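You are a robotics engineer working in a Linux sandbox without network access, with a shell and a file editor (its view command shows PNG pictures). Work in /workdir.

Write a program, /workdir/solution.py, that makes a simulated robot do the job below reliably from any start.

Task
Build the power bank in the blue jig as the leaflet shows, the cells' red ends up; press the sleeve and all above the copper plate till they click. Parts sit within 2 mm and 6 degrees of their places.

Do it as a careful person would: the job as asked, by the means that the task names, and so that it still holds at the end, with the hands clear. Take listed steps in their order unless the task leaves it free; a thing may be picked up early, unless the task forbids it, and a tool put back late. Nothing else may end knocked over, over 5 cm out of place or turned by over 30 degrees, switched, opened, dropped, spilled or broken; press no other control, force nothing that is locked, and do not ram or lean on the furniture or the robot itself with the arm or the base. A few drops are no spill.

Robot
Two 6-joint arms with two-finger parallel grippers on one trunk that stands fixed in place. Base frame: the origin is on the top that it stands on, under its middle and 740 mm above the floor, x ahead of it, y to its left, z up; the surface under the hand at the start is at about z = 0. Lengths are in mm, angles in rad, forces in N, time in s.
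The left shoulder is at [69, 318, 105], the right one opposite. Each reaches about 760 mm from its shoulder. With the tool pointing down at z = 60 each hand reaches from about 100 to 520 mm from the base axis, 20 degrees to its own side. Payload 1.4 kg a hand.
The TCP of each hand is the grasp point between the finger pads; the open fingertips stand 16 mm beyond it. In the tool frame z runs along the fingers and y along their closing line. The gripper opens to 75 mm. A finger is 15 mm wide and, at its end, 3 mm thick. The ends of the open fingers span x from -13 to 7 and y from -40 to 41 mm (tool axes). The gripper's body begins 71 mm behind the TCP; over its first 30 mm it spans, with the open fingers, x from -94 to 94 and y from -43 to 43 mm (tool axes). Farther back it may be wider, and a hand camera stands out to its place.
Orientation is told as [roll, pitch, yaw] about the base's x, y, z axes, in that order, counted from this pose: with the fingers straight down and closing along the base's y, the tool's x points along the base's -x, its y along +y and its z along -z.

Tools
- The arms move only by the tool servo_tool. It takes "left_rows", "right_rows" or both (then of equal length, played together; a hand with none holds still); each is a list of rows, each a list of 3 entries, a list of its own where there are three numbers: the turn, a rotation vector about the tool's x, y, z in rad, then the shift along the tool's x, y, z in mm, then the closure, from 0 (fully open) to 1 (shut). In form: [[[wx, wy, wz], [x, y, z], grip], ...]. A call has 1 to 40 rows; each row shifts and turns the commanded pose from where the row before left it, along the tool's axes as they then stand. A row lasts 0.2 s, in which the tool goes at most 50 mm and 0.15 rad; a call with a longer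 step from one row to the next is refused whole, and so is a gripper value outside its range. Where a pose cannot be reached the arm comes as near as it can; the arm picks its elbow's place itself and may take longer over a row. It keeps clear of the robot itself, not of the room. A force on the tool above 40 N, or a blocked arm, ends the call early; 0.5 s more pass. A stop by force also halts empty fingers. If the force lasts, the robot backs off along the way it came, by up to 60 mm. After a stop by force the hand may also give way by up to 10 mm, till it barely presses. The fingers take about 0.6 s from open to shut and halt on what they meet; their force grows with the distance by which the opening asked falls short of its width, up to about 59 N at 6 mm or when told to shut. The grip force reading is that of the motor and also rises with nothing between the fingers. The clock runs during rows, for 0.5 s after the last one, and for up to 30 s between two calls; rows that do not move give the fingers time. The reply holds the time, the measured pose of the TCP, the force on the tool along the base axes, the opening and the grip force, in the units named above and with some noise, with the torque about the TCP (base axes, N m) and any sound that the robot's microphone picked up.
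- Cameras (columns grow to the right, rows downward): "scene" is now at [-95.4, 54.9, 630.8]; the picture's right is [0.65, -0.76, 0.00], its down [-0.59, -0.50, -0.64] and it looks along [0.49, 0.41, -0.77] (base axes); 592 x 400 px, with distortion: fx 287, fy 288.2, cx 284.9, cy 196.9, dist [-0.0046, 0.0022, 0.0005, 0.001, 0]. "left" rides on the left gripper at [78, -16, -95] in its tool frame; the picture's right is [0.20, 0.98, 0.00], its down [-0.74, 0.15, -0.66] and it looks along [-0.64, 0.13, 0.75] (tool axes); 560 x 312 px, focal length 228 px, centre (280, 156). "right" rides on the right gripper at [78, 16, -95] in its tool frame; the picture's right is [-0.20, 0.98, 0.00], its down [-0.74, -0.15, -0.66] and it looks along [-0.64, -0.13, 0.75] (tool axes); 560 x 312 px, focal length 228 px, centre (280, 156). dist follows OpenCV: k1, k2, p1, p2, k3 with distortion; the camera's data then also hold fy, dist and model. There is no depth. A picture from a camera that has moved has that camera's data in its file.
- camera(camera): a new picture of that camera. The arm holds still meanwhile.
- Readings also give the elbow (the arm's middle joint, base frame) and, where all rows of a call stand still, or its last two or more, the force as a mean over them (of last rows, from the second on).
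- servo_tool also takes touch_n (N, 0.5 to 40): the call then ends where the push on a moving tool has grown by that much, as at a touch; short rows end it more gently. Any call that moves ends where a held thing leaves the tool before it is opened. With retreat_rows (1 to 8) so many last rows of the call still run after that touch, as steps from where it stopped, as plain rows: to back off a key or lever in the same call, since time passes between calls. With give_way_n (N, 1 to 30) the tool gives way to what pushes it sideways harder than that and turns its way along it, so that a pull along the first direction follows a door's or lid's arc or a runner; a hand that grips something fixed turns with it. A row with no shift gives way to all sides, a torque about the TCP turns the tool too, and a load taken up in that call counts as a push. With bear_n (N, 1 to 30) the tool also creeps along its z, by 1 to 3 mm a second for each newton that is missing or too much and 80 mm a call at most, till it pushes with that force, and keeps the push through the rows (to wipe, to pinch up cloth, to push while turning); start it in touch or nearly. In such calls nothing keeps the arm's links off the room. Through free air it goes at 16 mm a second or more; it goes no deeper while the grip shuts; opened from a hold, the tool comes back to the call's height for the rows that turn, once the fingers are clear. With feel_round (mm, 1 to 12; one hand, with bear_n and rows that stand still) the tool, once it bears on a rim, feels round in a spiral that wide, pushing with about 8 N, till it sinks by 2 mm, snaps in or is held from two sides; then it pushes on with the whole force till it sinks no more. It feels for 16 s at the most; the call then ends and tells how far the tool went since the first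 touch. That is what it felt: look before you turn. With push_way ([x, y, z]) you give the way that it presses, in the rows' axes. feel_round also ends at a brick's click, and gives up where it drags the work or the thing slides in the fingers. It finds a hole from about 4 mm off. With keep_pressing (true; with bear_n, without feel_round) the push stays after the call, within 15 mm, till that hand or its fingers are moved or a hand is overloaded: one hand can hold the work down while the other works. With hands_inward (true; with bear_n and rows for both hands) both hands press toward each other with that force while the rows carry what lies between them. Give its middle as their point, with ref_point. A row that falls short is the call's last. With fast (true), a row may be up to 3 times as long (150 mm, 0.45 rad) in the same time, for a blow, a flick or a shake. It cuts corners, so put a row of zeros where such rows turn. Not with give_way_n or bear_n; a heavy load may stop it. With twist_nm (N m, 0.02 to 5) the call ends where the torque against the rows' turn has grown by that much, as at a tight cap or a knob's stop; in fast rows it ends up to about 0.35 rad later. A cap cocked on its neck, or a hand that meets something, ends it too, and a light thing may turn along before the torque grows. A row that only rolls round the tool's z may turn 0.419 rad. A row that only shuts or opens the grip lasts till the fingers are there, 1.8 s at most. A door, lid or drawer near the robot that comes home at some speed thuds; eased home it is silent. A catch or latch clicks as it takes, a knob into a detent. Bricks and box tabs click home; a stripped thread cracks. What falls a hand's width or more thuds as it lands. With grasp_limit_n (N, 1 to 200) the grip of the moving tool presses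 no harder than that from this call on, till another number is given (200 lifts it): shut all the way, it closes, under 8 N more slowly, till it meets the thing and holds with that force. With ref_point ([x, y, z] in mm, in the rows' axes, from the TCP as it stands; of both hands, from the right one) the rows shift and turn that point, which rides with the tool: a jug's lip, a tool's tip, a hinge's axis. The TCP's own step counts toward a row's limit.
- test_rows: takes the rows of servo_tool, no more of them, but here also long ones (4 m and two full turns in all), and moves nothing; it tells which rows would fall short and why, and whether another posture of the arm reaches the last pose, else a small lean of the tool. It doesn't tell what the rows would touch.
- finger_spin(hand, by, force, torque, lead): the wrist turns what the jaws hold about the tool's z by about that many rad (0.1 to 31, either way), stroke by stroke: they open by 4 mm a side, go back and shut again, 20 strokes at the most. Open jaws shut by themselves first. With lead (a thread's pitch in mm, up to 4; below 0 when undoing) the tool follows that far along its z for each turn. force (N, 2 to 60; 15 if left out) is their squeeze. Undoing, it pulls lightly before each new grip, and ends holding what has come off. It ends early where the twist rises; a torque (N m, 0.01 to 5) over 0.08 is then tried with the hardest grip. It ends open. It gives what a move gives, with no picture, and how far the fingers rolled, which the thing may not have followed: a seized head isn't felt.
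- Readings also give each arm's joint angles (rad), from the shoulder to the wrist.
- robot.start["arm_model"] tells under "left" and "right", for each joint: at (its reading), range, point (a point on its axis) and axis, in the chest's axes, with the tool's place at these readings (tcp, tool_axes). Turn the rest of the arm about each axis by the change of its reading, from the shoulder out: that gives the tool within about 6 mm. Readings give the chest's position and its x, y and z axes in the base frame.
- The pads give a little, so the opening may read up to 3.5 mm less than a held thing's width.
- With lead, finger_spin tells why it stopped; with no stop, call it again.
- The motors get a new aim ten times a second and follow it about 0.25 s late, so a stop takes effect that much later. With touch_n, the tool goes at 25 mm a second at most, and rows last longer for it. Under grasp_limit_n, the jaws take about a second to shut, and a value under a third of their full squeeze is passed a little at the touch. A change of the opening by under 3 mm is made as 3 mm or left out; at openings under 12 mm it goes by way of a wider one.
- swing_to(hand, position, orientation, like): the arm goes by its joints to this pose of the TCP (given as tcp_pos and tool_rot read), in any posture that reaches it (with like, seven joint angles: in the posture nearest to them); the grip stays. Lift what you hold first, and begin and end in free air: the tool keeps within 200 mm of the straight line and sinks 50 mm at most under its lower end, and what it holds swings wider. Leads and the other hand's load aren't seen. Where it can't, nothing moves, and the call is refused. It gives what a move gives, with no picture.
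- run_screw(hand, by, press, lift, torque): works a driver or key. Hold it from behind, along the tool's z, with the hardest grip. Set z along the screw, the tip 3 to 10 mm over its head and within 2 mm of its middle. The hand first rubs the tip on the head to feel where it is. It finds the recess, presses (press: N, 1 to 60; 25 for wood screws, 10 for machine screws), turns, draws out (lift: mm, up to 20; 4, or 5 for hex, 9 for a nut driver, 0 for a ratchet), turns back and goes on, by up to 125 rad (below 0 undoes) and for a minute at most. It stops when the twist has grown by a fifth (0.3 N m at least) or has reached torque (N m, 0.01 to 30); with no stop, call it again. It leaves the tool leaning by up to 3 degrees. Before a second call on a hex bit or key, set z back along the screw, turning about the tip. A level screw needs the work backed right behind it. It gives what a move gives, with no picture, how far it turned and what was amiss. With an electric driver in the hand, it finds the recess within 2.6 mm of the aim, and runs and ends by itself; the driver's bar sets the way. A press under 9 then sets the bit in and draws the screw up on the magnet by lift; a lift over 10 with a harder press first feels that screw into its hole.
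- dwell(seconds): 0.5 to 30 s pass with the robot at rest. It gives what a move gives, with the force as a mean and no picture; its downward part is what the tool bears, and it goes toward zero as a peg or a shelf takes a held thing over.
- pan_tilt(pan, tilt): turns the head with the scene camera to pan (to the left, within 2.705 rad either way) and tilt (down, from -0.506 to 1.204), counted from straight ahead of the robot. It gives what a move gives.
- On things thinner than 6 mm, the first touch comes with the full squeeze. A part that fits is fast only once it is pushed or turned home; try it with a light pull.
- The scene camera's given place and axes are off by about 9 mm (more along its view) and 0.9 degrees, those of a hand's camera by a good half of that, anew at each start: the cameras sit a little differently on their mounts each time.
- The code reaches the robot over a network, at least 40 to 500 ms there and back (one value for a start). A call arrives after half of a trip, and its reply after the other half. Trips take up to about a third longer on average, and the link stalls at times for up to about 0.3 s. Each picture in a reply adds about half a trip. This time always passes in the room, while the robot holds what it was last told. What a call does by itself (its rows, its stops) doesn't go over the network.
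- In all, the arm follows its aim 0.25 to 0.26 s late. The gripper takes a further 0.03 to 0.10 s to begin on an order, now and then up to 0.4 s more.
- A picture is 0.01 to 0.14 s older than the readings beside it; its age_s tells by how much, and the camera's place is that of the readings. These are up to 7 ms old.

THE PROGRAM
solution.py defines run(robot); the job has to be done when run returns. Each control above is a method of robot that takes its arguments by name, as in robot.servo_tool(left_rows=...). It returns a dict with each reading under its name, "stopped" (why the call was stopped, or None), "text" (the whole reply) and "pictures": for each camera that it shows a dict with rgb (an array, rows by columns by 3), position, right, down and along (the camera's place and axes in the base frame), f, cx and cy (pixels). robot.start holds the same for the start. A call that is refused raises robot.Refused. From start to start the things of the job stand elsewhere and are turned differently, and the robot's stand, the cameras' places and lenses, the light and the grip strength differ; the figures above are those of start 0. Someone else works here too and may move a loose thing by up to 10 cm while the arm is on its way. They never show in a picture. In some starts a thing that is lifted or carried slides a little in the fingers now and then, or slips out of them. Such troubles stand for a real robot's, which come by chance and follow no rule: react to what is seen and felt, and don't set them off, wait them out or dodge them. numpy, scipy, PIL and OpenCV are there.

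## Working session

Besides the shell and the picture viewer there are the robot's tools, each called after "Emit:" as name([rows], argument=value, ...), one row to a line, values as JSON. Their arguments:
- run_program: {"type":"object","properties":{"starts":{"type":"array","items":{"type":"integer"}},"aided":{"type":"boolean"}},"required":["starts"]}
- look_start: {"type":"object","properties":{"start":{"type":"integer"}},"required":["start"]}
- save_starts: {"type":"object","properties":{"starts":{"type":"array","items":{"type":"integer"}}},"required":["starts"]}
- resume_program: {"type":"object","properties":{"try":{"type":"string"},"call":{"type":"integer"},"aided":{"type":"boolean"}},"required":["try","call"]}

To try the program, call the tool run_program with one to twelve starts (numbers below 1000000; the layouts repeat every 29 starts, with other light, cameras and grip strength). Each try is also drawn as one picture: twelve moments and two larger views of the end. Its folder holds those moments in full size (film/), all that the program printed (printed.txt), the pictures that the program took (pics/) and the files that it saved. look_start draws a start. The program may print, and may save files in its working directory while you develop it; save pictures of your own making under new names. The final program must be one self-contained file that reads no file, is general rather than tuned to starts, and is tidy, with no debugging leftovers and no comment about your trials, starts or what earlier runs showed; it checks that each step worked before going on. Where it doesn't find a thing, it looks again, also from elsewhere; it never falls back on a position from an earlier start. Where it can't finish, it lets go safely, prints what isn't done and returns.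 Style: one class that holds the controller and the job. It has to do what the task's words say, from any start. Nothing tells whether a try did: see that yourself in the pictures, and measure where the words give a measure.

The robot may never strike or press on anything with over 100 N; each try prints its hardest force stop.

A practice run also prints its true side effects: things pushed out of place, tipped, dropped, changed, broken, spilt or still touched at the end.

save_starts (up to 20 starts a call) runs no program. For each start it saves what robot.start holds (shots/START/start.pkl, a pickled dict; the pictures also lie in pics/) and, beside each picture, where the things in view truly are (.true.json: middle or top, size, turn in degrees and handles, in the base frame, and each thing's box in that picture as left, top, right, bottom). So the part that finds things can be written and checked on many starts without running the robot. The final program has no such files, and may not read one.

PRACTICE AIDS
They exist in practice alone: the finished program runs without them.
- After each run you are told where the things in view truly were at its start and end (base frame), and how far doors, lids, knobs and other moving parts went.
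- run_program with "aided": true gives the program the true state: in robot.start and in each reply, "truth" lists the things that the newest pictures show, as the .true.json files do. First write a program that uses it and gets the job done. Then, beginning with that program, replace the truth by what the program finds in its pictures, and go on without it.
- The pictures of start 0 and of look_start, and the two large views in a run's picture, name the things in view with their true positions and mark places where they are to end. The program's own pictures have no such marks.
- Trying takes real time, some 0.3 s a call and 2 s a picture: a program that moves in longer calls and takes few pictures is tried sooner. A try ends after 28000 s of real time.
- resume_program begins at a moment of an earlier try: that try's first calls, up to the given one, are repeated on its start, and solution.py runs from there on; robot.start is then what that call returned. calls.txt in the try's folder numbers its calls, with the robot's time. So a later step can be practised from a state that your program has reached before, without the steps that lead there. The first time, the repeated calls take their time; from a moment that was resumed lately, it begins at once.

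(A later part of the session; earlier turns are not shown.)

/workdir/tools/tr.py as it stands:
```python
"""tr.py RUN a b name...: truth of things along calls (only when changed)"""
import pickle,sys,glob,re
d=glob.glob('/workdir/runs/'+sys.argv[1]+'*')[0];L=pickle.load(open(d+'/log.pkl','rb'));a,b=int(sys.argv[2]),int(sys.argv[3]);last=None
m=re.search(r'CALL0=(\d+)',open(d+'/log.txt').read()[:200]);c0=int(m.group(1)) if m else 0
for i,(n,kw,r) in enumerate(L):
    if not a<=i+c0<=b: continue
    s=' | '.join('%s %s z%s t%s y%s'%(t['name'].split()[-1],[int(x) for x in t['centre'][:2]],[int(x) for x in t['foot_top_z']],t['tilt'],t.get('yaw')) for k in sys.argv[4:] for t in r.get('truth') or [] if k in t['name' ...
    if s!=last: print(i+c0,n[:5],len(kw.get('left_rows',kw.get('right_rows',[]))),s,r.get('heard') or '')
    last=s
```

```bash
cd /workdir && python tools/tr.py 034_start156 655 848 "port cover" "top cap" | cut -c1-130 | awk 'NR<26 || NR>48' | head -60; ls runs/034_start156/show | awk -F. '$1>655' | tr '\n' ' '; awk '/built top cap/{f=1} f' runs/034_start156/log.txt | grep -v "PIC\|stack" | cut -c1-150 | tail -32
```

```text
655 camer 0 cover [381,-275] z[16,24] t0 y-92 | cap [210,10] z[81,106] t0 y-90 
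660 servo 1 cover [381,-273] z[18,26] t1 y-91 | cap [210,10] z[81,106] t0 y-90 
661 servo 8 cover [379,-274] z[85,93] t1 y-91 | cap [210,10] z[81,106] t0 y-90 
662 servo 11 cover [209,-19] z[124,132] t1 y-90 | cap [210,10] z[81,106] t0 y-90 
664 servo 2 cover [209,-20] z[117,125] t2 y-90 | cap [210,10] z[81,106] t0 y-90 
666 servo 6 cover [212,-22] z[107,116] t1 y-91 | cap [210,10] z[81,106] t0 y-90 
667 servo 16 cover [213,-24] z[107,116] t2 y-90 | cap [211,10] z[81,106] t0 y-90 
668 servo 16 cover [216,-27] z[107,116] t2 y-90 | cap [210,10] z[81,106] t0 y-90 
669 servo 16 cover [215,-27] z[107,116] t2 y-90 | cap [210,10] z[81,106] t0 y-90 
670 servo 16 cover [214,-25] z[107,116] t2 y-91 | cap [210,10] z[81,106] t0 y-90 
671 servo 16 cover [213,-25] z[107,115] t1 y-90 | cap [210,10] z[81,106] t0 y-90 
672 servo 4 cover [211,-25] z[107,116] t2 y-90 | cap [210,11] z[81,106] t0 y-90 
673 camer 0 cover [211,-25] z[107,116] t2 y-90 | cap [210,10] z[81,106] t0 y-90 
674 servo 2 cover [211,-25] z[107,115] t1 y-90 | cap [210,10] z[81,106] t0 y-90 
675 servo 2 cover [211,-26] z[108,116] t1 y-90 | cap [210,10] z[81,106] t0 y-90 
676 servo 3 cover [211,-22] z[115,124] t1 y-90 | cap [210,10] z[81,106] t0 y-90 
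677 camer 0 cover [210,-22] z[115,124] t1 y-90 | cap [210,10] z[81,106] t0 y-90 
678 servo 6 cover [212,-20] z[108,116] t1 y-90 | cap [210,10] z[81,106] t0 y-90 
680 servo 6 cover [209,-20] z[107,116] t1 y-91 | cap [210,10] z[81,106] t0 y-90 
682 servo 6 cover [208,-20] z[107,116] t1 y-91 | cap [210,10] z[81,106] t0 y-90 
684 servo 6 cover [208,-20] z[107,116] t1 y-90 | cap [210,10] z[81,106] t0 y-90 
686 servo 6 cover [209,-20] z[107,116] t1 y-90 | cap [210,10] z[81,106] t0 y-90 
688 servo 6 cover [210,-21] z[107,116] t1 y-90 | cap [210,10] z[81,106] t0 y-90 
690 servo 6 cover [211,-20] z[107,116] t1 y-91 | cap [210,10] z[81,106] t0 y-90 
692 servo 6 cover [209,-20] z[107,116] t1 y-91 | cap [210,10] z[81,106] t0 y-90 
726 servo 6 cover [209,-19] z[107,116] t1 y-91 | cap [210,10] z[81,106] t0 y-90 
728 servo 6 cover [209,-20] z[107,116] t2 y-91 | cap [210,10] z[81,106] t0 y-90 
730 servo 6 cover [210,-21] z[107,116] t2 y-91 | cap [210,10] z[81,106] t0 y-90 
734 servo 6 cover [210,-21] z[107,116] t1 y-91 | cap [210,10] z[81,106] t0 y-90 
735 servo 16 cover [214,-25] z[107,117] t2 y-91 | cap [211,10] z[81,106] t0 y-90 
736 servo 16 cover [216,-28] z[107,116] t2 y-91 | cap [210,10] z[81,106] t0 y-90 
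737 servo 16 cover [215,-26] z[107,116] t1 y-91 | cap [210,10] z[81,106] t0 y-90 
738 servo 16 cover [214,-25] z[107,116] t2 y-91 | cap [210,10] z[81,106] t0 y-90 
739 servo 16 cover [213,-25] z[107,116] t1 y-91 | cap [210,10] z[81,106] t0 y-90 
740 servo 4 cover [212,-25] z[107,116] t2 y-91 | cap [209,10] z[81,106] t0 y-90 
742 servo 2 cover [213,-25] z[107,115] t1 y-91 | cap [210,10] z[81,106] t0 y-90 
743 servo 2 cover [213,-25] z[108,116] t1 y-91 | cap [210,10] z[81,106] t0 y-90 
744 servo 3 cover [211,-22] z[115,123] t1 y-91 | cap [210,10] z[81,106] t0 y-90 
746 servo 6 cover [210,-22] z[107,116] t1 y-92 | cap [210,10] z[81,106] t0 y-90 
747 servo 16 cover [212,-24] z[107,116] t2 y-92 | cap [210,10] z[81,106] t0 y-90 
748 servo 16 cover [213,-26] z[107,116] t2 y-91 | cap [210,10] z[81,106] t0 y-90 
749 servo 16 cover [212,-25] z[107,116] t1 y-91 | cap [210,10] z[81,106] t0 y-90 
750 servo 16 cover [211,-25] z[107,116] t1 y-91 | cap [210,10] z[81,106] t0 y-90 
752 servo 4 cover [209,-25] z[107,116] t2 y-92 | cap [209,11] z[81,106] t0 y-90 
754 servo 2 cover [209,-25] z[107,115] t1 y-91 | cap [210,10] z[81,106] t0 y-90 
755 servo 2 cover [209,-25] z[108,116] t1 y-91 | cap [210,10] z[81,106] t0 y-90 
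756 servo 3 cover [208,-21] z[114,122] t1 y-92 | cap [210,10] z[81,106] t0 y-90 
758 servo 6 cover [212,-19] z[107,116] t1 y-90 | cap [210,10] z[81,106] t0 y-90 
760 servo 6 cover [210,-22] z[107,116] t2 y-90 | cap [210,10] z[81,106] t0 y-90 
762 servo 6 cover [210,-21] z[107,116] t2 y-90 | cap [210,10] z[81,106] t0 y-90 
764 servo 6 cover [210,-22] z[107,116] t2 y-90 | cap [210,10] z[81,106] t0 y-90 
766 servo 6 cover [209,-19] z[107,116] t1 y-90 | cap [210,10] z[81,106] t0 y-90 
768 servo 6 cover [208,-20] z[107,116] t2 y-90 | cap [210,10] z[81,106] t0 y-90 
772 servo 6 cover [209,-20] z[107,116] t1 y-90 | cap [210,10] z[81,106] t0 y-90 
774 servo 6 cover [209,-20] z[107,116] t2 y-90 | cap [210,10] z[81,106] t0 y-90 
775 servo 16 cover [214,-24] z[107,116] t2 y-90 | cap [210,10] z[81,106] t0 y-90 
776 servo 16 cover [212,-16] z[107,116] t2 y-90 | cap [211,10] z[81,106] t0 y-90 
777 servo 16 cover [210,-16] z[107,116] t2 y-90 | cap [211,10] z[81,106] t0 y-90 
778 servo 16 cover [211,-16] z[107,116] t2 y-90 | cap [211,10] z[81,106] t0 y-90 
779 servo 16 cover [210,-16] z[107,116] t1 y-90 | cap [210,10] z[81,106] t0 y-90 
657.png 663.png 665.png 673.png 677.png 679.png 681.png 683.png 685.png 687.png 689.png 691.png 693.png 701.png 705.png 713.png 717.png 719.png 721.png 723.png 725.png 727.png 729.png 731.png 733.png 741.png 745.png 753.png 757.png 759.png 761.png 763.png 765.png 767.png 769.png 771.png 773.png 781.png 785.png 793.png 799.png 807.png 809.png 823.png 825.png 833.png 838.png 847.png   AGAIN port cover
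  load port cover 0.84 23 [-0.06 -1.66 -0.61 -0.53  0.2  -0.5 ] wide 0.86 22 [-0.09 -1.75 -0.56 -0.32  0.24 -0.82]
  put -1.38
PLAN port cover right 7.2 [ 381.41 -275.06   13.39] [ 0.  0. -1.] 30
  sight port cover 120 0.86 1.0 0.86 1.0 [ 0.03 -0.33  1.72  0.08]
  spot port cover 0.86 1.0 [ 0.   -0.01  0.01 -0.04  0.01  0.11]
  spot port cover 0.77 1.0 [-0.    0.01  0.07 -0.47 -0.09  0.01]
  land [1.13 0.7  1.17]
  land [-0.2  -0.94 -0.73]
  land [0.84 1.21 0.74]
  land [-1.98  0.87 -2.35]
  land [-0.55 -0.41 -0.94]
   #820 r n=1 {'grasp_limit_n': 55} pos [380.3, -274.7, 33.1] F [-0.3, 0.2, -0.1] op 11.3  
  load port cover 0.78 24 [ 0.05 -1.86 -0.67 -0.49  0.4   0.07] wide 0.77 24 [ 0.05 -3.5  -0.92 -1.93 -0.    2.15]
  load port cover 0.73 25 [ 0.1  -1.15 -0.55 -0.33  0.4  -0.09] wide 0.74 25 [ 0.08 -1.85 -0.63 -0.89  0.24  0.72]
== MARK 825 aimed port cover cpu 165 wall 2393 rss 252
    touch [ 0.09 -0.48  0.77 -2.17]
    rub 8 [ 0.1   2.74 -0.88 -1.94]
    rub 8 [ 0.11  3.24 -1.29 -1.97]
    rub 6 [ 0.1   2.44 -1.18 -1.94]
    rub 4 [ 0.04  2.14 -1.07 -2.09]
    rub 0 [-0.19  1.13  0.06 -1.97]
  down 2.0 3.53
  load port cover 0.76 24 [-0.06 -0.49 -0.63 -0.25  0.42 -0.22] wide 0.77 24 [-0.07 -0.47 -0.64 -0.03  0.48 -0.57]
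  tug [-0.03  0.62  4.06]
  check 0.93 0.93 49 [ 0.09 -0.53  0.18  0.35  0.3   2.81] 0.91
    press 7 [ 0.5  -0.51 -0.57] [-0.4, -0.7, 6.5] 0
   #843 r n=3 {} pos [211.5, -25.5, 128.0] F [0.0, 1.3, 14.1] op 0.0  {'heard': 'snap'}
    press 13 [ 0.7  -0.82 -2.37] [0.0, 1.3, 14.1] 1
  check 0.94 0.94 56 [ 0.3  -0.39  0.03  0.18  0.03  1.39] 0.96
== MARK 847 built port cover cpu 167 wall 2466 rss 252
== MARK 848 end cpu 167 wall 2469 rss 253
```

```bash
cd /workdir && awk '/built board/{f=1} f' runs/034_start157/log.txt | grep -v "PIC\|stack\|rub [0-9]\|sight \|guess\|explore" | cut -c1-190 | head -48; python tools/tr.py 034_start157 404 560 "button" | cut -c1-130 | head
```

```text
== MARK 404 built board cpu 104 wall 991 rss 258
SHIFT button [ 323.7  -260.83   11.41] ('right', np.float64(18.102965482330838), array([163.28, -95.53,   1.42]), np.float64(0.9563047559630354), array([ 0.89,  0.  , -0.45]))
  stands [(0.77, 1.0), (0.77, 1.0), (0.77, 1.0), (0.77, 1.0), (0.52, 0.0), (0.79, 1.0), (0.79, 1.0), (0.56, 1.0), (0.54, -0.1)]
  spot button 0.74 1.0 [ 0.22  0.15 -0.26 -0.03 -0.05 -0.19]
  BLOCKED
  MISSED button 20.7
SHIFT button [ 321.49 -260.91    6.76] None
  NEW button 106 0.38 [ 315.12 -264.55    4.95] 0.0 []
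SHIFT button [ 322.91 -261.69   11.04] ('right', np.float64(19.992136487333518), array([ 166.99, -109.53,    1.42]), np.float64(0.9563047559630354), array([-0.74,  0.  , -0.67]))
  stands [(0.86, 1.0), (0.88, 1.0), (0.88, 1.0), (0.86, 1.0), (0.74, 0.0)]
  spot button 0.88 1.0 [ 0.63 -3.68 -0.16  0.27  0.05  0.11]
  BLOCKED
  MISSED button 20.7
SHIFT button [ 329.82 -260.17    3.85] None
  NEW button 116 0.42 [ 315.54 -261.62   11.91] 0.0 []
  NEW button 117 0.47 [ 315.74 -261.76   11.83] 0.0 [('button', 116)]
  NEW button 118 0.56 [ 315.82 -261.85   11.78] 0.0 [('button', 117)]
SHIFT button [ 309.03 -261.62   11.78] ('right', np.float64(21.3695606237168), array([149.01, -36.25,   1.42]), np.float64(0.9563047559630354), array([ 0.89,  0.  , -0.45]))
  stands [(0.79, 1.0), (0.54, 1.0), (0.79, 1.0), (0.78, 1.0), (0.43, 0.0), (0.55, 1.0), (0.46, 1.0), (0.78, 1.0), (0.56, 0.1)]
  spot button 0.77 1.0 [ 0.27 -0.44  1.43 -0.01 -0.16 -0.21]
  stands [(0.79, 1.0), (0.79, 1.0), (0.79, 1.0), (0.77, 1.0), (0.53, -0.0), (0.8, 1.0), (0.79, 1.0), (0.77, 1.0), (0.53, -0.0), (0.33, 1.0), (0.31, 1.0), (0.34, 1.0), (0.41, -0.1)]
  spot button 0.8 1.0 [-0.7  -1.06  2.84 -0.01 -0.35 -0.32]
  ground -0.44 0.3 5.28
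  grounded 1.43 [ 0.    0.    1.14 -0.06  0.01  1.93]
  land [ 0.71 -0.28  0.12]
   #529 r n=1 {'grasp_limit_n': 55} pos [318.9, -258.6, 20.6] F [-0.1, -1.3, 0.0] op 8.4  
  load button 0.76 25 [ 0.03 -0.28 -0.05 -0.47 -0.01  0.62] wide 0.78 25 [-0.06 -0.27  0.09 -1.25 -0.26  1.94]
  put 1.92
PLAN button right 4.9 [145.94 -32.61   0.  ] [ 0.14  0.   -0.99] 27
  stands [(0.89, 1.0), (0.89, 1.0), (0.89, 1.0), (0.35, 0.1), (0.36, -0.0), (0.89, 1.0), (0.89, 1.0), (0.29, 0.0), (0.26, 0.0)]
  spot button 0.92 1.0 [ 2.91 -0.89  2.21  0.18  0.52 -0.31]
  stands [(0.89, 1.0), (0.9, 1.0), (0.89, 1.0), (0.46, 0.2), (0.39, -0.1), (0.89, 1.0), (0.89, 1.0), (0.45, 0.2), (0.36, -0.1), (0.9, 1.0), (0.89, 1.0), (0.27, 0.1), (0.23, 0.0)]
  spot button 0.91 1.0 [ 4.08 -2.09 14.74  0.57  1.26 -1.07]
  ground 7.24 3.08 2.25
  grounded -0.25 [ 0.    0.    0.   -0.4  -0.79  0.84]
  land [-0.08 -0.17  0.52]
   #550 r n=1 {'grasp_limit_n': 55} pos [135.6, -19.3, 28.6] F [-0.2, 0.8, 0.7] op 8.4  
  load button 0.75 17 [-0.13 -0.56  0.03 -1.08 -0.11  0.39] wide 0.77 16 [ 0.02 -0.33 -0.   -1.76 -0.24  1.32]
  load button 0.84 18 [-0.12 -0.69  0.02 -1.04  0.09  0.47] wide 0.84 18 [-0.1  -0.66  0.02 -1.7  -0.06  1.49]
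== MARK 555 aimed button cpu 190 wall 1403 rss 314
    touch [-0.23  0.28 -0.07 -2.59]
  down 0.0 -0.19
    press 7 [-0.12  0.13 -1.25] [0.5, 2.1, 7.8] 0
    press 13 [-0.81 -0.17 -2.61] [0.3, 1.3, 13.8] 0
    press 19 [-1.    0.14 -3.59] [0.5, 1.2, 21.2] 0
    press 24 [-1.88  0.23 -4.58] [-2.0, -2.4, 22.0] 0
  AGAIN button
  load button 0.77 18 [ 0.03 -0.56  0.01 -1.06  0.01  0.39] wide 0.77 18 [ 0.04 -0.52  0.01 -1.57 -0.12  1.13]
404 camer 0 cap [314,-261] z[7,19] t90 y-89 
442 camer 0  
450 camer 0 cap [314,-261] z[7,19] t90 y-89 
454 camer 0  
475 camer 0 cap [314,-261] z[7,19] t90 y-89 
477 camer 0  
499 camer 0 cap [314,-261] z[7,19] t90 y-89 
529 servo 1 cap [314,-261] z[8,20] t90 y-89 
530 servo 9 cap [310,-261] z[83,97] t99 y-117 
531 servo 19 cap [147,-36] z[85,101] t163 y-105 
```

```bash
cd /workdir && awk '/built sleeve/{f=1} f' runs/034_start146/log.txt | grep -v "PIC\|stack\|rub [0-9]\|guess\|explore" | cut -c1-170 | head -14; python tools/tr.py 034_start146 318 345 "copper" | cut -c1-130 | head -5;  echo; awk '/built torch/{f=1} f' runs/034_start156/log.txt | grep -v "PIC\|stack\|guess\|explore\|press [0-9] \|press 1" | cut -c1-170 | head -52; python tools/tr.py 034_start156 520 600 "indicator" "board" | cut -c1-130 | head -30
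```

```text
== MARK 318 built sleeve cpu 89 wall 869 rss 334
PLAN copper plate left 7.4 [320.56 -87.95  16.31] [ 0.14  0.   -0.99] 61.7
  sight copper plate 62 0.63 0.98 0.62 1.0 [0.08 0.12 0.64 1.05]
  sight board 65 0.66 0.95 0.61 1.0 [-0.02  0.55  0.41  0.08]
  sight tray 77 0.74 0.97 0.72 0.67 [0.11 0.05 0.53 0.89]
  sight button 50 0.88 1.0 0.88 1.0 [1.71 1.1  0.04 0.04]
  sight port cover 53 0.92 0.8 0.66 0.34 [-0.47  1.47  0.39  0.46]
  sight torch 56 0.38 0.95 0.36 0.51 [-0.69 -0.14 -0.62  0.32]
  sight indicator 68 0.87 0.8 0.25 0.1 [ 0.23  0.41 -0.21  0.36]
  spot copper plate 0.62 1.0 [-0.06 -0.02  0.07  0.13  0.58  0.99]
  spot copper plate 0.61 1.0 [-0.11  0.01  0.1  -0.29  0.82  1.5 ]
  land [1.69 0.14 3.05]
  land [ 0.03  0.62 -1.33]
  land [-0.46 -0.07 -1.13]
318 camer 0 plate [318,-90] z[16,27] t0 y-90 
332 servo 1 plate [312,-90] z[13,33] t12 y-90 
333 servo 1 plate [309,-90] z[16,27] t2 y-90 
334 servo 8 plate [309,-90] z[16,27] t0 y-90 

== MARK 508 built torch cpu 129 wall 1282 rss 245
PLAN indicator right 4.99 [ 141.9  -120.83    0.83] [ 0.14  0.   -0.99] 37
  sight jig 1 0.77 0.84 0.59 0.58 [ 0.05 -0.25  0.71  0.76]
  sight tray 82 0.71 1.0 0.71 0.84 [ 0.05  0.22  0.36 -0.41]
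  stands [(0.55, 1.0), (0.56, 1.0), (0.59, 1.0), (0.5, 1.0), (0.49, 1.0), (0.56, 1.0), (0.58, 1.0), (0.55, 1.0), (0.49, 1.0)]
  end indicator 0.89 12.0 0.35
  spot indicator 0.58 1.0 [-0.14  0.57 -0.12 -0.06 -0.    0.03]
  stands [(0.59, 1.0), (0.57, 1.0), (0.55, 1.0), (0.62, 1.0), (0.04, -0.1), (0.62, 1.0), (0.54, 1.0), (0.54, 1.0), (0.31, 0.9), (0.61, 1.0), (0.59, 1.0), (0.54, 1.0), (0.
  end indicator 0.89 12.0 0.38
  spot indicator 0.62 1.0 [-0.41  1.45  0.66 -0.17 -0.06  0.07]
  ground 5.31 2.21 0.81
  grounded 0.55 [ 0.    0.    0.   -0.54 -0.39  1.4 ]
  land [-0.84 -0.23 -1.03]
   #521 r n=1 {'grasp_limit_n': 55} pos [138.0, -125.2, 22.1] F [-0.2, 0.0, 0.8] op 18.4  
  load indicator 0.43 92 [ 0.08  0.18 -0.03  0.37  0.31  0.07] wide 0.43 92 [ 0.09  0.19 -0.03  0.33  0.3   0.14]
  load indicator 0.47 92 [-0.01  0.15 -0.02  0.51  0.37 -0.06] wide 0.46 92 [-0.01  0.15 -0.03  0.62  0.41 -0.22]
== MARK 526 aimed indicator cpu 132 wall 1315 rss 245
    touch [ 0.03  2.82 -0.47 -0.4 ]
    rub 8 [-0.07  7.17 -1.41 -0.39]
    rub 8 [-0.22  6.57 -1.11 -0.32]
    rub 6 [-0.22  5.76 -1.11 -0.5 ]
    rub 4 [-0.14  4.73 -0.47 -0.53]
    rub 0 [-0.22  2.3   0.02 -0.57]
  down 0.0 1.83
    press 24 [ 1.61 -1.93 -4.21] [-1.5, 1.5, 23.7] 0
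  AGAIN indicator
  load indicator 0.47 92 [ 0.11  0.15 -0.03  0.51  0.35 -0.12] wide 0.47 91 [ 0.14  0.16 -0.03  0.71  0.39 -0.39]
== MARK 540 aimed indicator cpu 133 wall 1378 rss 246
  load indicator 0.47 92 [ 0.14  0.1  -0.04  0.4   0.37 -0.05] wide 0.47 92 [ 0.15  0.09 -0.04  0.49  0.39 -0.16]
    dab [0.57 0.54] [ 1.09  0.95 -1.35]
  load indicator 0.41 92 [ 0.07  0.1  -0.02  0.5   0.26 -0.12] wide 0.41 90 [ 0.1   0.09 -0.03  0.87  0.38 -0.59]
    dab [1.67 0.35] [ 1.58  0.94 -1.43]
  load indicator 0.39 91 [ 0.05  0.09 -0.03  0.63  0.26 -0.2 ] wide 0.38 90 [ 0.05  0.12 -0.03  1.09  0.41 -0.81]
    dab [2.16 0.38] [ 2.5   0.32 -1.54]
  load indicator 0.4 91 [ 0.06  0.08 -0.02  0.6   0.24 -0.19] wide 0.4 90 [ 0.08  0.07 -0.03  1.05  0.38 -0.76]
    dab [2.91 0.17] [ 2.91 -0.08 -1.45]
  load indicator 0.4 92 [ 0.07  0.08 -0.03  0.53  0.26 -0.15] wide 0.4 90 [ 0.11  0.06 -0.04  0.91  0.4  -0.65]
    dab [2.83 0.36] [ 2.41 -0.37 -1.26]
  load indicator 0.41 91 [ 0.09  0.1  -0.03  0.52  0.23 -0.13] wide 0.41 91 [ 0.11  0.09 -0.03  0.87  0.33 -0.57]
    dab [ 3.27 -0.86] [ 3.32 -0.7  -1.57]
  load indicator 0.4 92 [ 0.06  0.06 -0.02  0.49  0.28 -0.11] wide 0.39 90 [ 0.09  0.05 -0.03  0.91  0.43 -0.64]
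    dab [ 3.66 -0.34] [ 4.4   0.81 -0.64]
  load indicator 0.47 91 [ 0.06  0.03 -0.03  0.34  0.36  0.  ] wide 0.48 92 [ 0.05  0.03 -0.03  0.37  0.37 -0.03]
    dab [ 2.11 -0.02] [ 2.79  0.31 -0.49]
    touch [-0.12  2.79  0.31 -0.49]
    rub 8 [-0.11  7.35 -1.37 -0.58]
    rub 8 [-0.09  6.24 -1.82 -0.53]
    rub 6 [-0.22  4.61 -1.59 -0.57]
    rub 4 [-0.06  4.52 -1.25 -0.49]
    rub 0 [-0.2   2.99 -0.75 -0.45]
  down 0.0 1.95
    press 24 [ 1.82 -0.9  -3.07] [-2.1, -1.1, 23.1] 0
520 servo 2 indicator [141,-121] z[0,12] t0 y106 | board [212,9] z[92,102] t0 y-90 
521 servo 1 indicator [141,-121] z[0,13] t0 y106 | board [212,9] z[92,102] t0 y-90 
522 servo 9 indicator [137,-122] z[83,96] t0 y106 | board [212,9] z[92,102] t0 y-90 
523 servo 8 indicator [210,36] z[122,135] t0 y120 | board [212,9] z[92,102] t0 y-90 
525 servo 4 indicator [215,35] z[103,115] t0 y120 | board [212,9] z[92,102] t0 y-90 
527 servo 6 indicator [215,33] z[96,108] t0 y120 | board [212,8] z[92,102] t0 y-90 
528 servo 16 indicator [219,32] z[96,108] t0 y120 | board [215,9] z[92,103] t2 y-91 
529 servo 16 indicator [218,32] z[96,109] t1 y120 | board [214,8] z[92,103] t2 y-90 
530 servo 16 indicator [218,33] z[96,108] t0 y120 | board [214,9] z[92,103] t2 y-90 
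531 servo 16 indicator [217,33] z[96,108] t0 y120 | board [213,9] z[92,102] t1 y-90 
532 servo 16 indicator [215,33] z[96,108] t1 y120 | board [212,10] z[92,102] t0 y-90 
533 servo 3 indicator [216,33] z[95,108] t1 y120 | board [213,9] z[92,102] t1 y-90 
534 servo 3 indicator [216,33] z[95,108] t1 y119 | board [213,9] z[91,102] t1 y-90 
535 servo 3 indicator [217,33] z[95,108] t1 y119 | board [213,9] z[91,102] t1 y-90 
537 servo 3 indicator [215,31] z[96,109] t1 y119 | board [212,9] z[92,102] t0 y-90 
538 servo 2 indicator [216,30] z[96,109] t1 y119 | board [212,9] z[92,102] t0 y-90 
539 servo 2 indicator [215,32] z[105,118] t1 y119 | board [212,9] z[92,102] t0 y-90 
541 servo 6 indicator [214,35] z[96,108] t1 y120 | board [212,9] z[92,102] t1 y-90 
543 servo 6 indicator [212,35] z[95,107] t1 y120 | board [211,10] z[92,102] t0 y-90 
545 servo 6 indicator [212,35] z[95,107] t0 y120 | board [211,10] z[92,102] t0 y-91 
547 servo 6 indicator [213,35] z[95,107] t0 y120 | board [212,10] z[92,102] t0 y-91 
549 servo 6 indicator [213,34] z[95,107] t0 y120 | board [212,9] z[92,102] t0 y-91 
555 servo 6 indicator [215,35] z[96,108] t0 y120 | board [212,9] z[92,102] t1 y-90 
557 servo 6 indicator [214,34] z[96,108] t1 y120 | board [211,9] z[92,102] t0 y-90 
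558 servo 16 indicator [218,33] z[96,108] t1 y120 | board [214,9] z[92,103] t1 y-90 
559 servo 16 indicator [216,32] z[96,108] t0 y120 | board [213,9] z[92,102] t1 y-90 
560 servo 16 indicator [215,33] z[96,108] t1 y120 | board [212,9] z[92,102] t1 y-90 
562 servo 16 indicator [214,33] z[96,108] t1 y119 | board [211,9] z[92,102] t0 y-90 
563 servo 3 indicator [215,33] z[95,108] t1 y120 | board [212,9] z[91,102] t1 y-90 
564 servo 3 indicator [215,33] z[95,108] t1 y120 | board [213,9] z[91,102] t1 y-90 
```

```bash
cd /workdir && awk '/built sleeve/{f=1} f' runs/034_start146/log.txt | grep -v "PIC\|stack\|rub [0-9]\|guess\|explore\|sight " | cut -c1-170 | sed -n 5,20p; grep -h "land" runs/034_*/log.txt | wc -l; python - <<'E'
import glob,re,collections
c=collections.Counter();bad=[]
for f in sorted(glob.glob('/workdir/runs/034_*/log.txt')):
    n=0;last=None;name=None
    for l in open(f):
        if l.startswith(('PLAN','SHIFT')): name=l.split()[1]
        if l.startswith('  land'): n+=1;last=l
        elif n and not l.startswith('   #') or n and 'grasp_limit' in l:
            c[n]+=1
            if n==5: bad.append((f[-16:-8],name,last.strip()))
            n=0
print(sorted(c.items()));print(*bad,sep='\n')
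E
```

```text
  land [1.69 0.14 3.05]
  land [ 0.03  0.62 -1.33]
  land [-0.46 -0.07 -1.13]
  land [-1.04  0.3   0.6 ]
   #332 l n=1 {'grasp_limit_n': 55} pos [315.5, -90.5, 39.0] F [0.5, -0.6, 0.1] op 31.9  
  MISSED copper plate 31.9
  NEW copper plate 91 0.29 [311.43 -87.62  21.49] 1.0 []
PLAN copper plate right 8.75 [311.4  -88.18  16.58] [ 0.14  0.   -0.99] 61.7
  spot copper plate 0.66 0.98 [ 0.04 -0.02  0.15 -0.08  0.6   0.33]
  spot copper plate 0.6 1.0 [-0.01  0.03  0.08 -0.67  0.4   0.28]
  land [-0.75  0.77 -0.46]
   #347 r n=1 {'grasp_limit_n': 55} pos [308.0, -84.4, 30.7] F [0.6, 0.1, -0.3] op 44.1  
  load copper plate 0.66 478 [ 0.28 -0.   -0.06  0.61  0.13 -0.83] wide 0.67 477 [ 0.21  0.12 -0.02  0.78  0.19 -1.09]
  load copper plate 0.65 476 [ 0.35  0.16  0.02  0.8   0.2  -1.08] wide 0.66 474 [ 0.31  0.36  0.08  1.02  0.27 -1.45]
== MARK 352 aimed copper plate cpu 94 wall 924 rss 335
    touch [-0.03  0.21 -0.97 -1.32]
306
[(1, 170), (2, 37), (3, 10), (4, 3), (5, 4)]
('start145', 'button', 'land [0.55 0.02 3.2 ]')
('start146', 'top', 'land [ 0.36 -0.39  1.18]')
('start156', 'port', 'land [-0.55 -0.41 -0.94]')
('start158', 'port', 'land [ 0.66 -0.4   2.11]')
```

```bash
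cd /workdir && grep -H "LOST" runs/*/log.txt | cut -c1-80; grep -n "def small" -A3 src/*.py; grep -c "SLID" runs/03[04]*/log.txt | tr '\n' ' '; grep -h "^  GONE" runs/0[23]*/log.txt | sort | uniq -c
```

```text
runs/018_start31/log.txt:  LOST cell frame
runs/019_start31/log.txt:  LOST cell
runs/028_start31/log.txt:  LOST cell
runs/028_start31/log.txt:  LOST sleeve
runs/028_start47/log.txt:  LOST cell frame
runs/028_start75/log.txt:  LOST cell
runs/034_start147/log.txt:  LOST bottom cap
src/40_survey.py:164:    def small(self, name):
src/40_survey.py-165-        return self.models[name].radius < 15 and name != "cell"
src/40_survey.py-166-
src/40_survey.py-167-    def unrest(self, name):
runs/030_start120/log.txt:0 runs/030_start122/log.txt:0 runs/030_start123/log.txt:0 runs/030_start124/log.txt:1 runs/030_start125/log.txt:0 runs/030_start128/log.txt:0 runs/030_start130/log.txt:0 runs/030_start135/log.txt:0 runs/030_start142/log.txt:0 runs/030_start148/log.txt:0 runs/034_start145/log.txt:2 runs/034_start146/log.txt:0 runs/034_start147/log.txt:1 runs/034_start150/log.txt:0 runs/034_start155/log.txt:1 runs/034_start156/log.txt:0 runs/034_start157/log.txt:0 runs/034_start158/log.txt:1 runs/034_start160/log.txt:0 runs/034_start161/log.txt:0       1   GONE
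      9   GONE button
      3   GONE cell
      3   GONE cell frame
      3   GONE indicator
      2   GONE spring plate
      7   GONE torch
```

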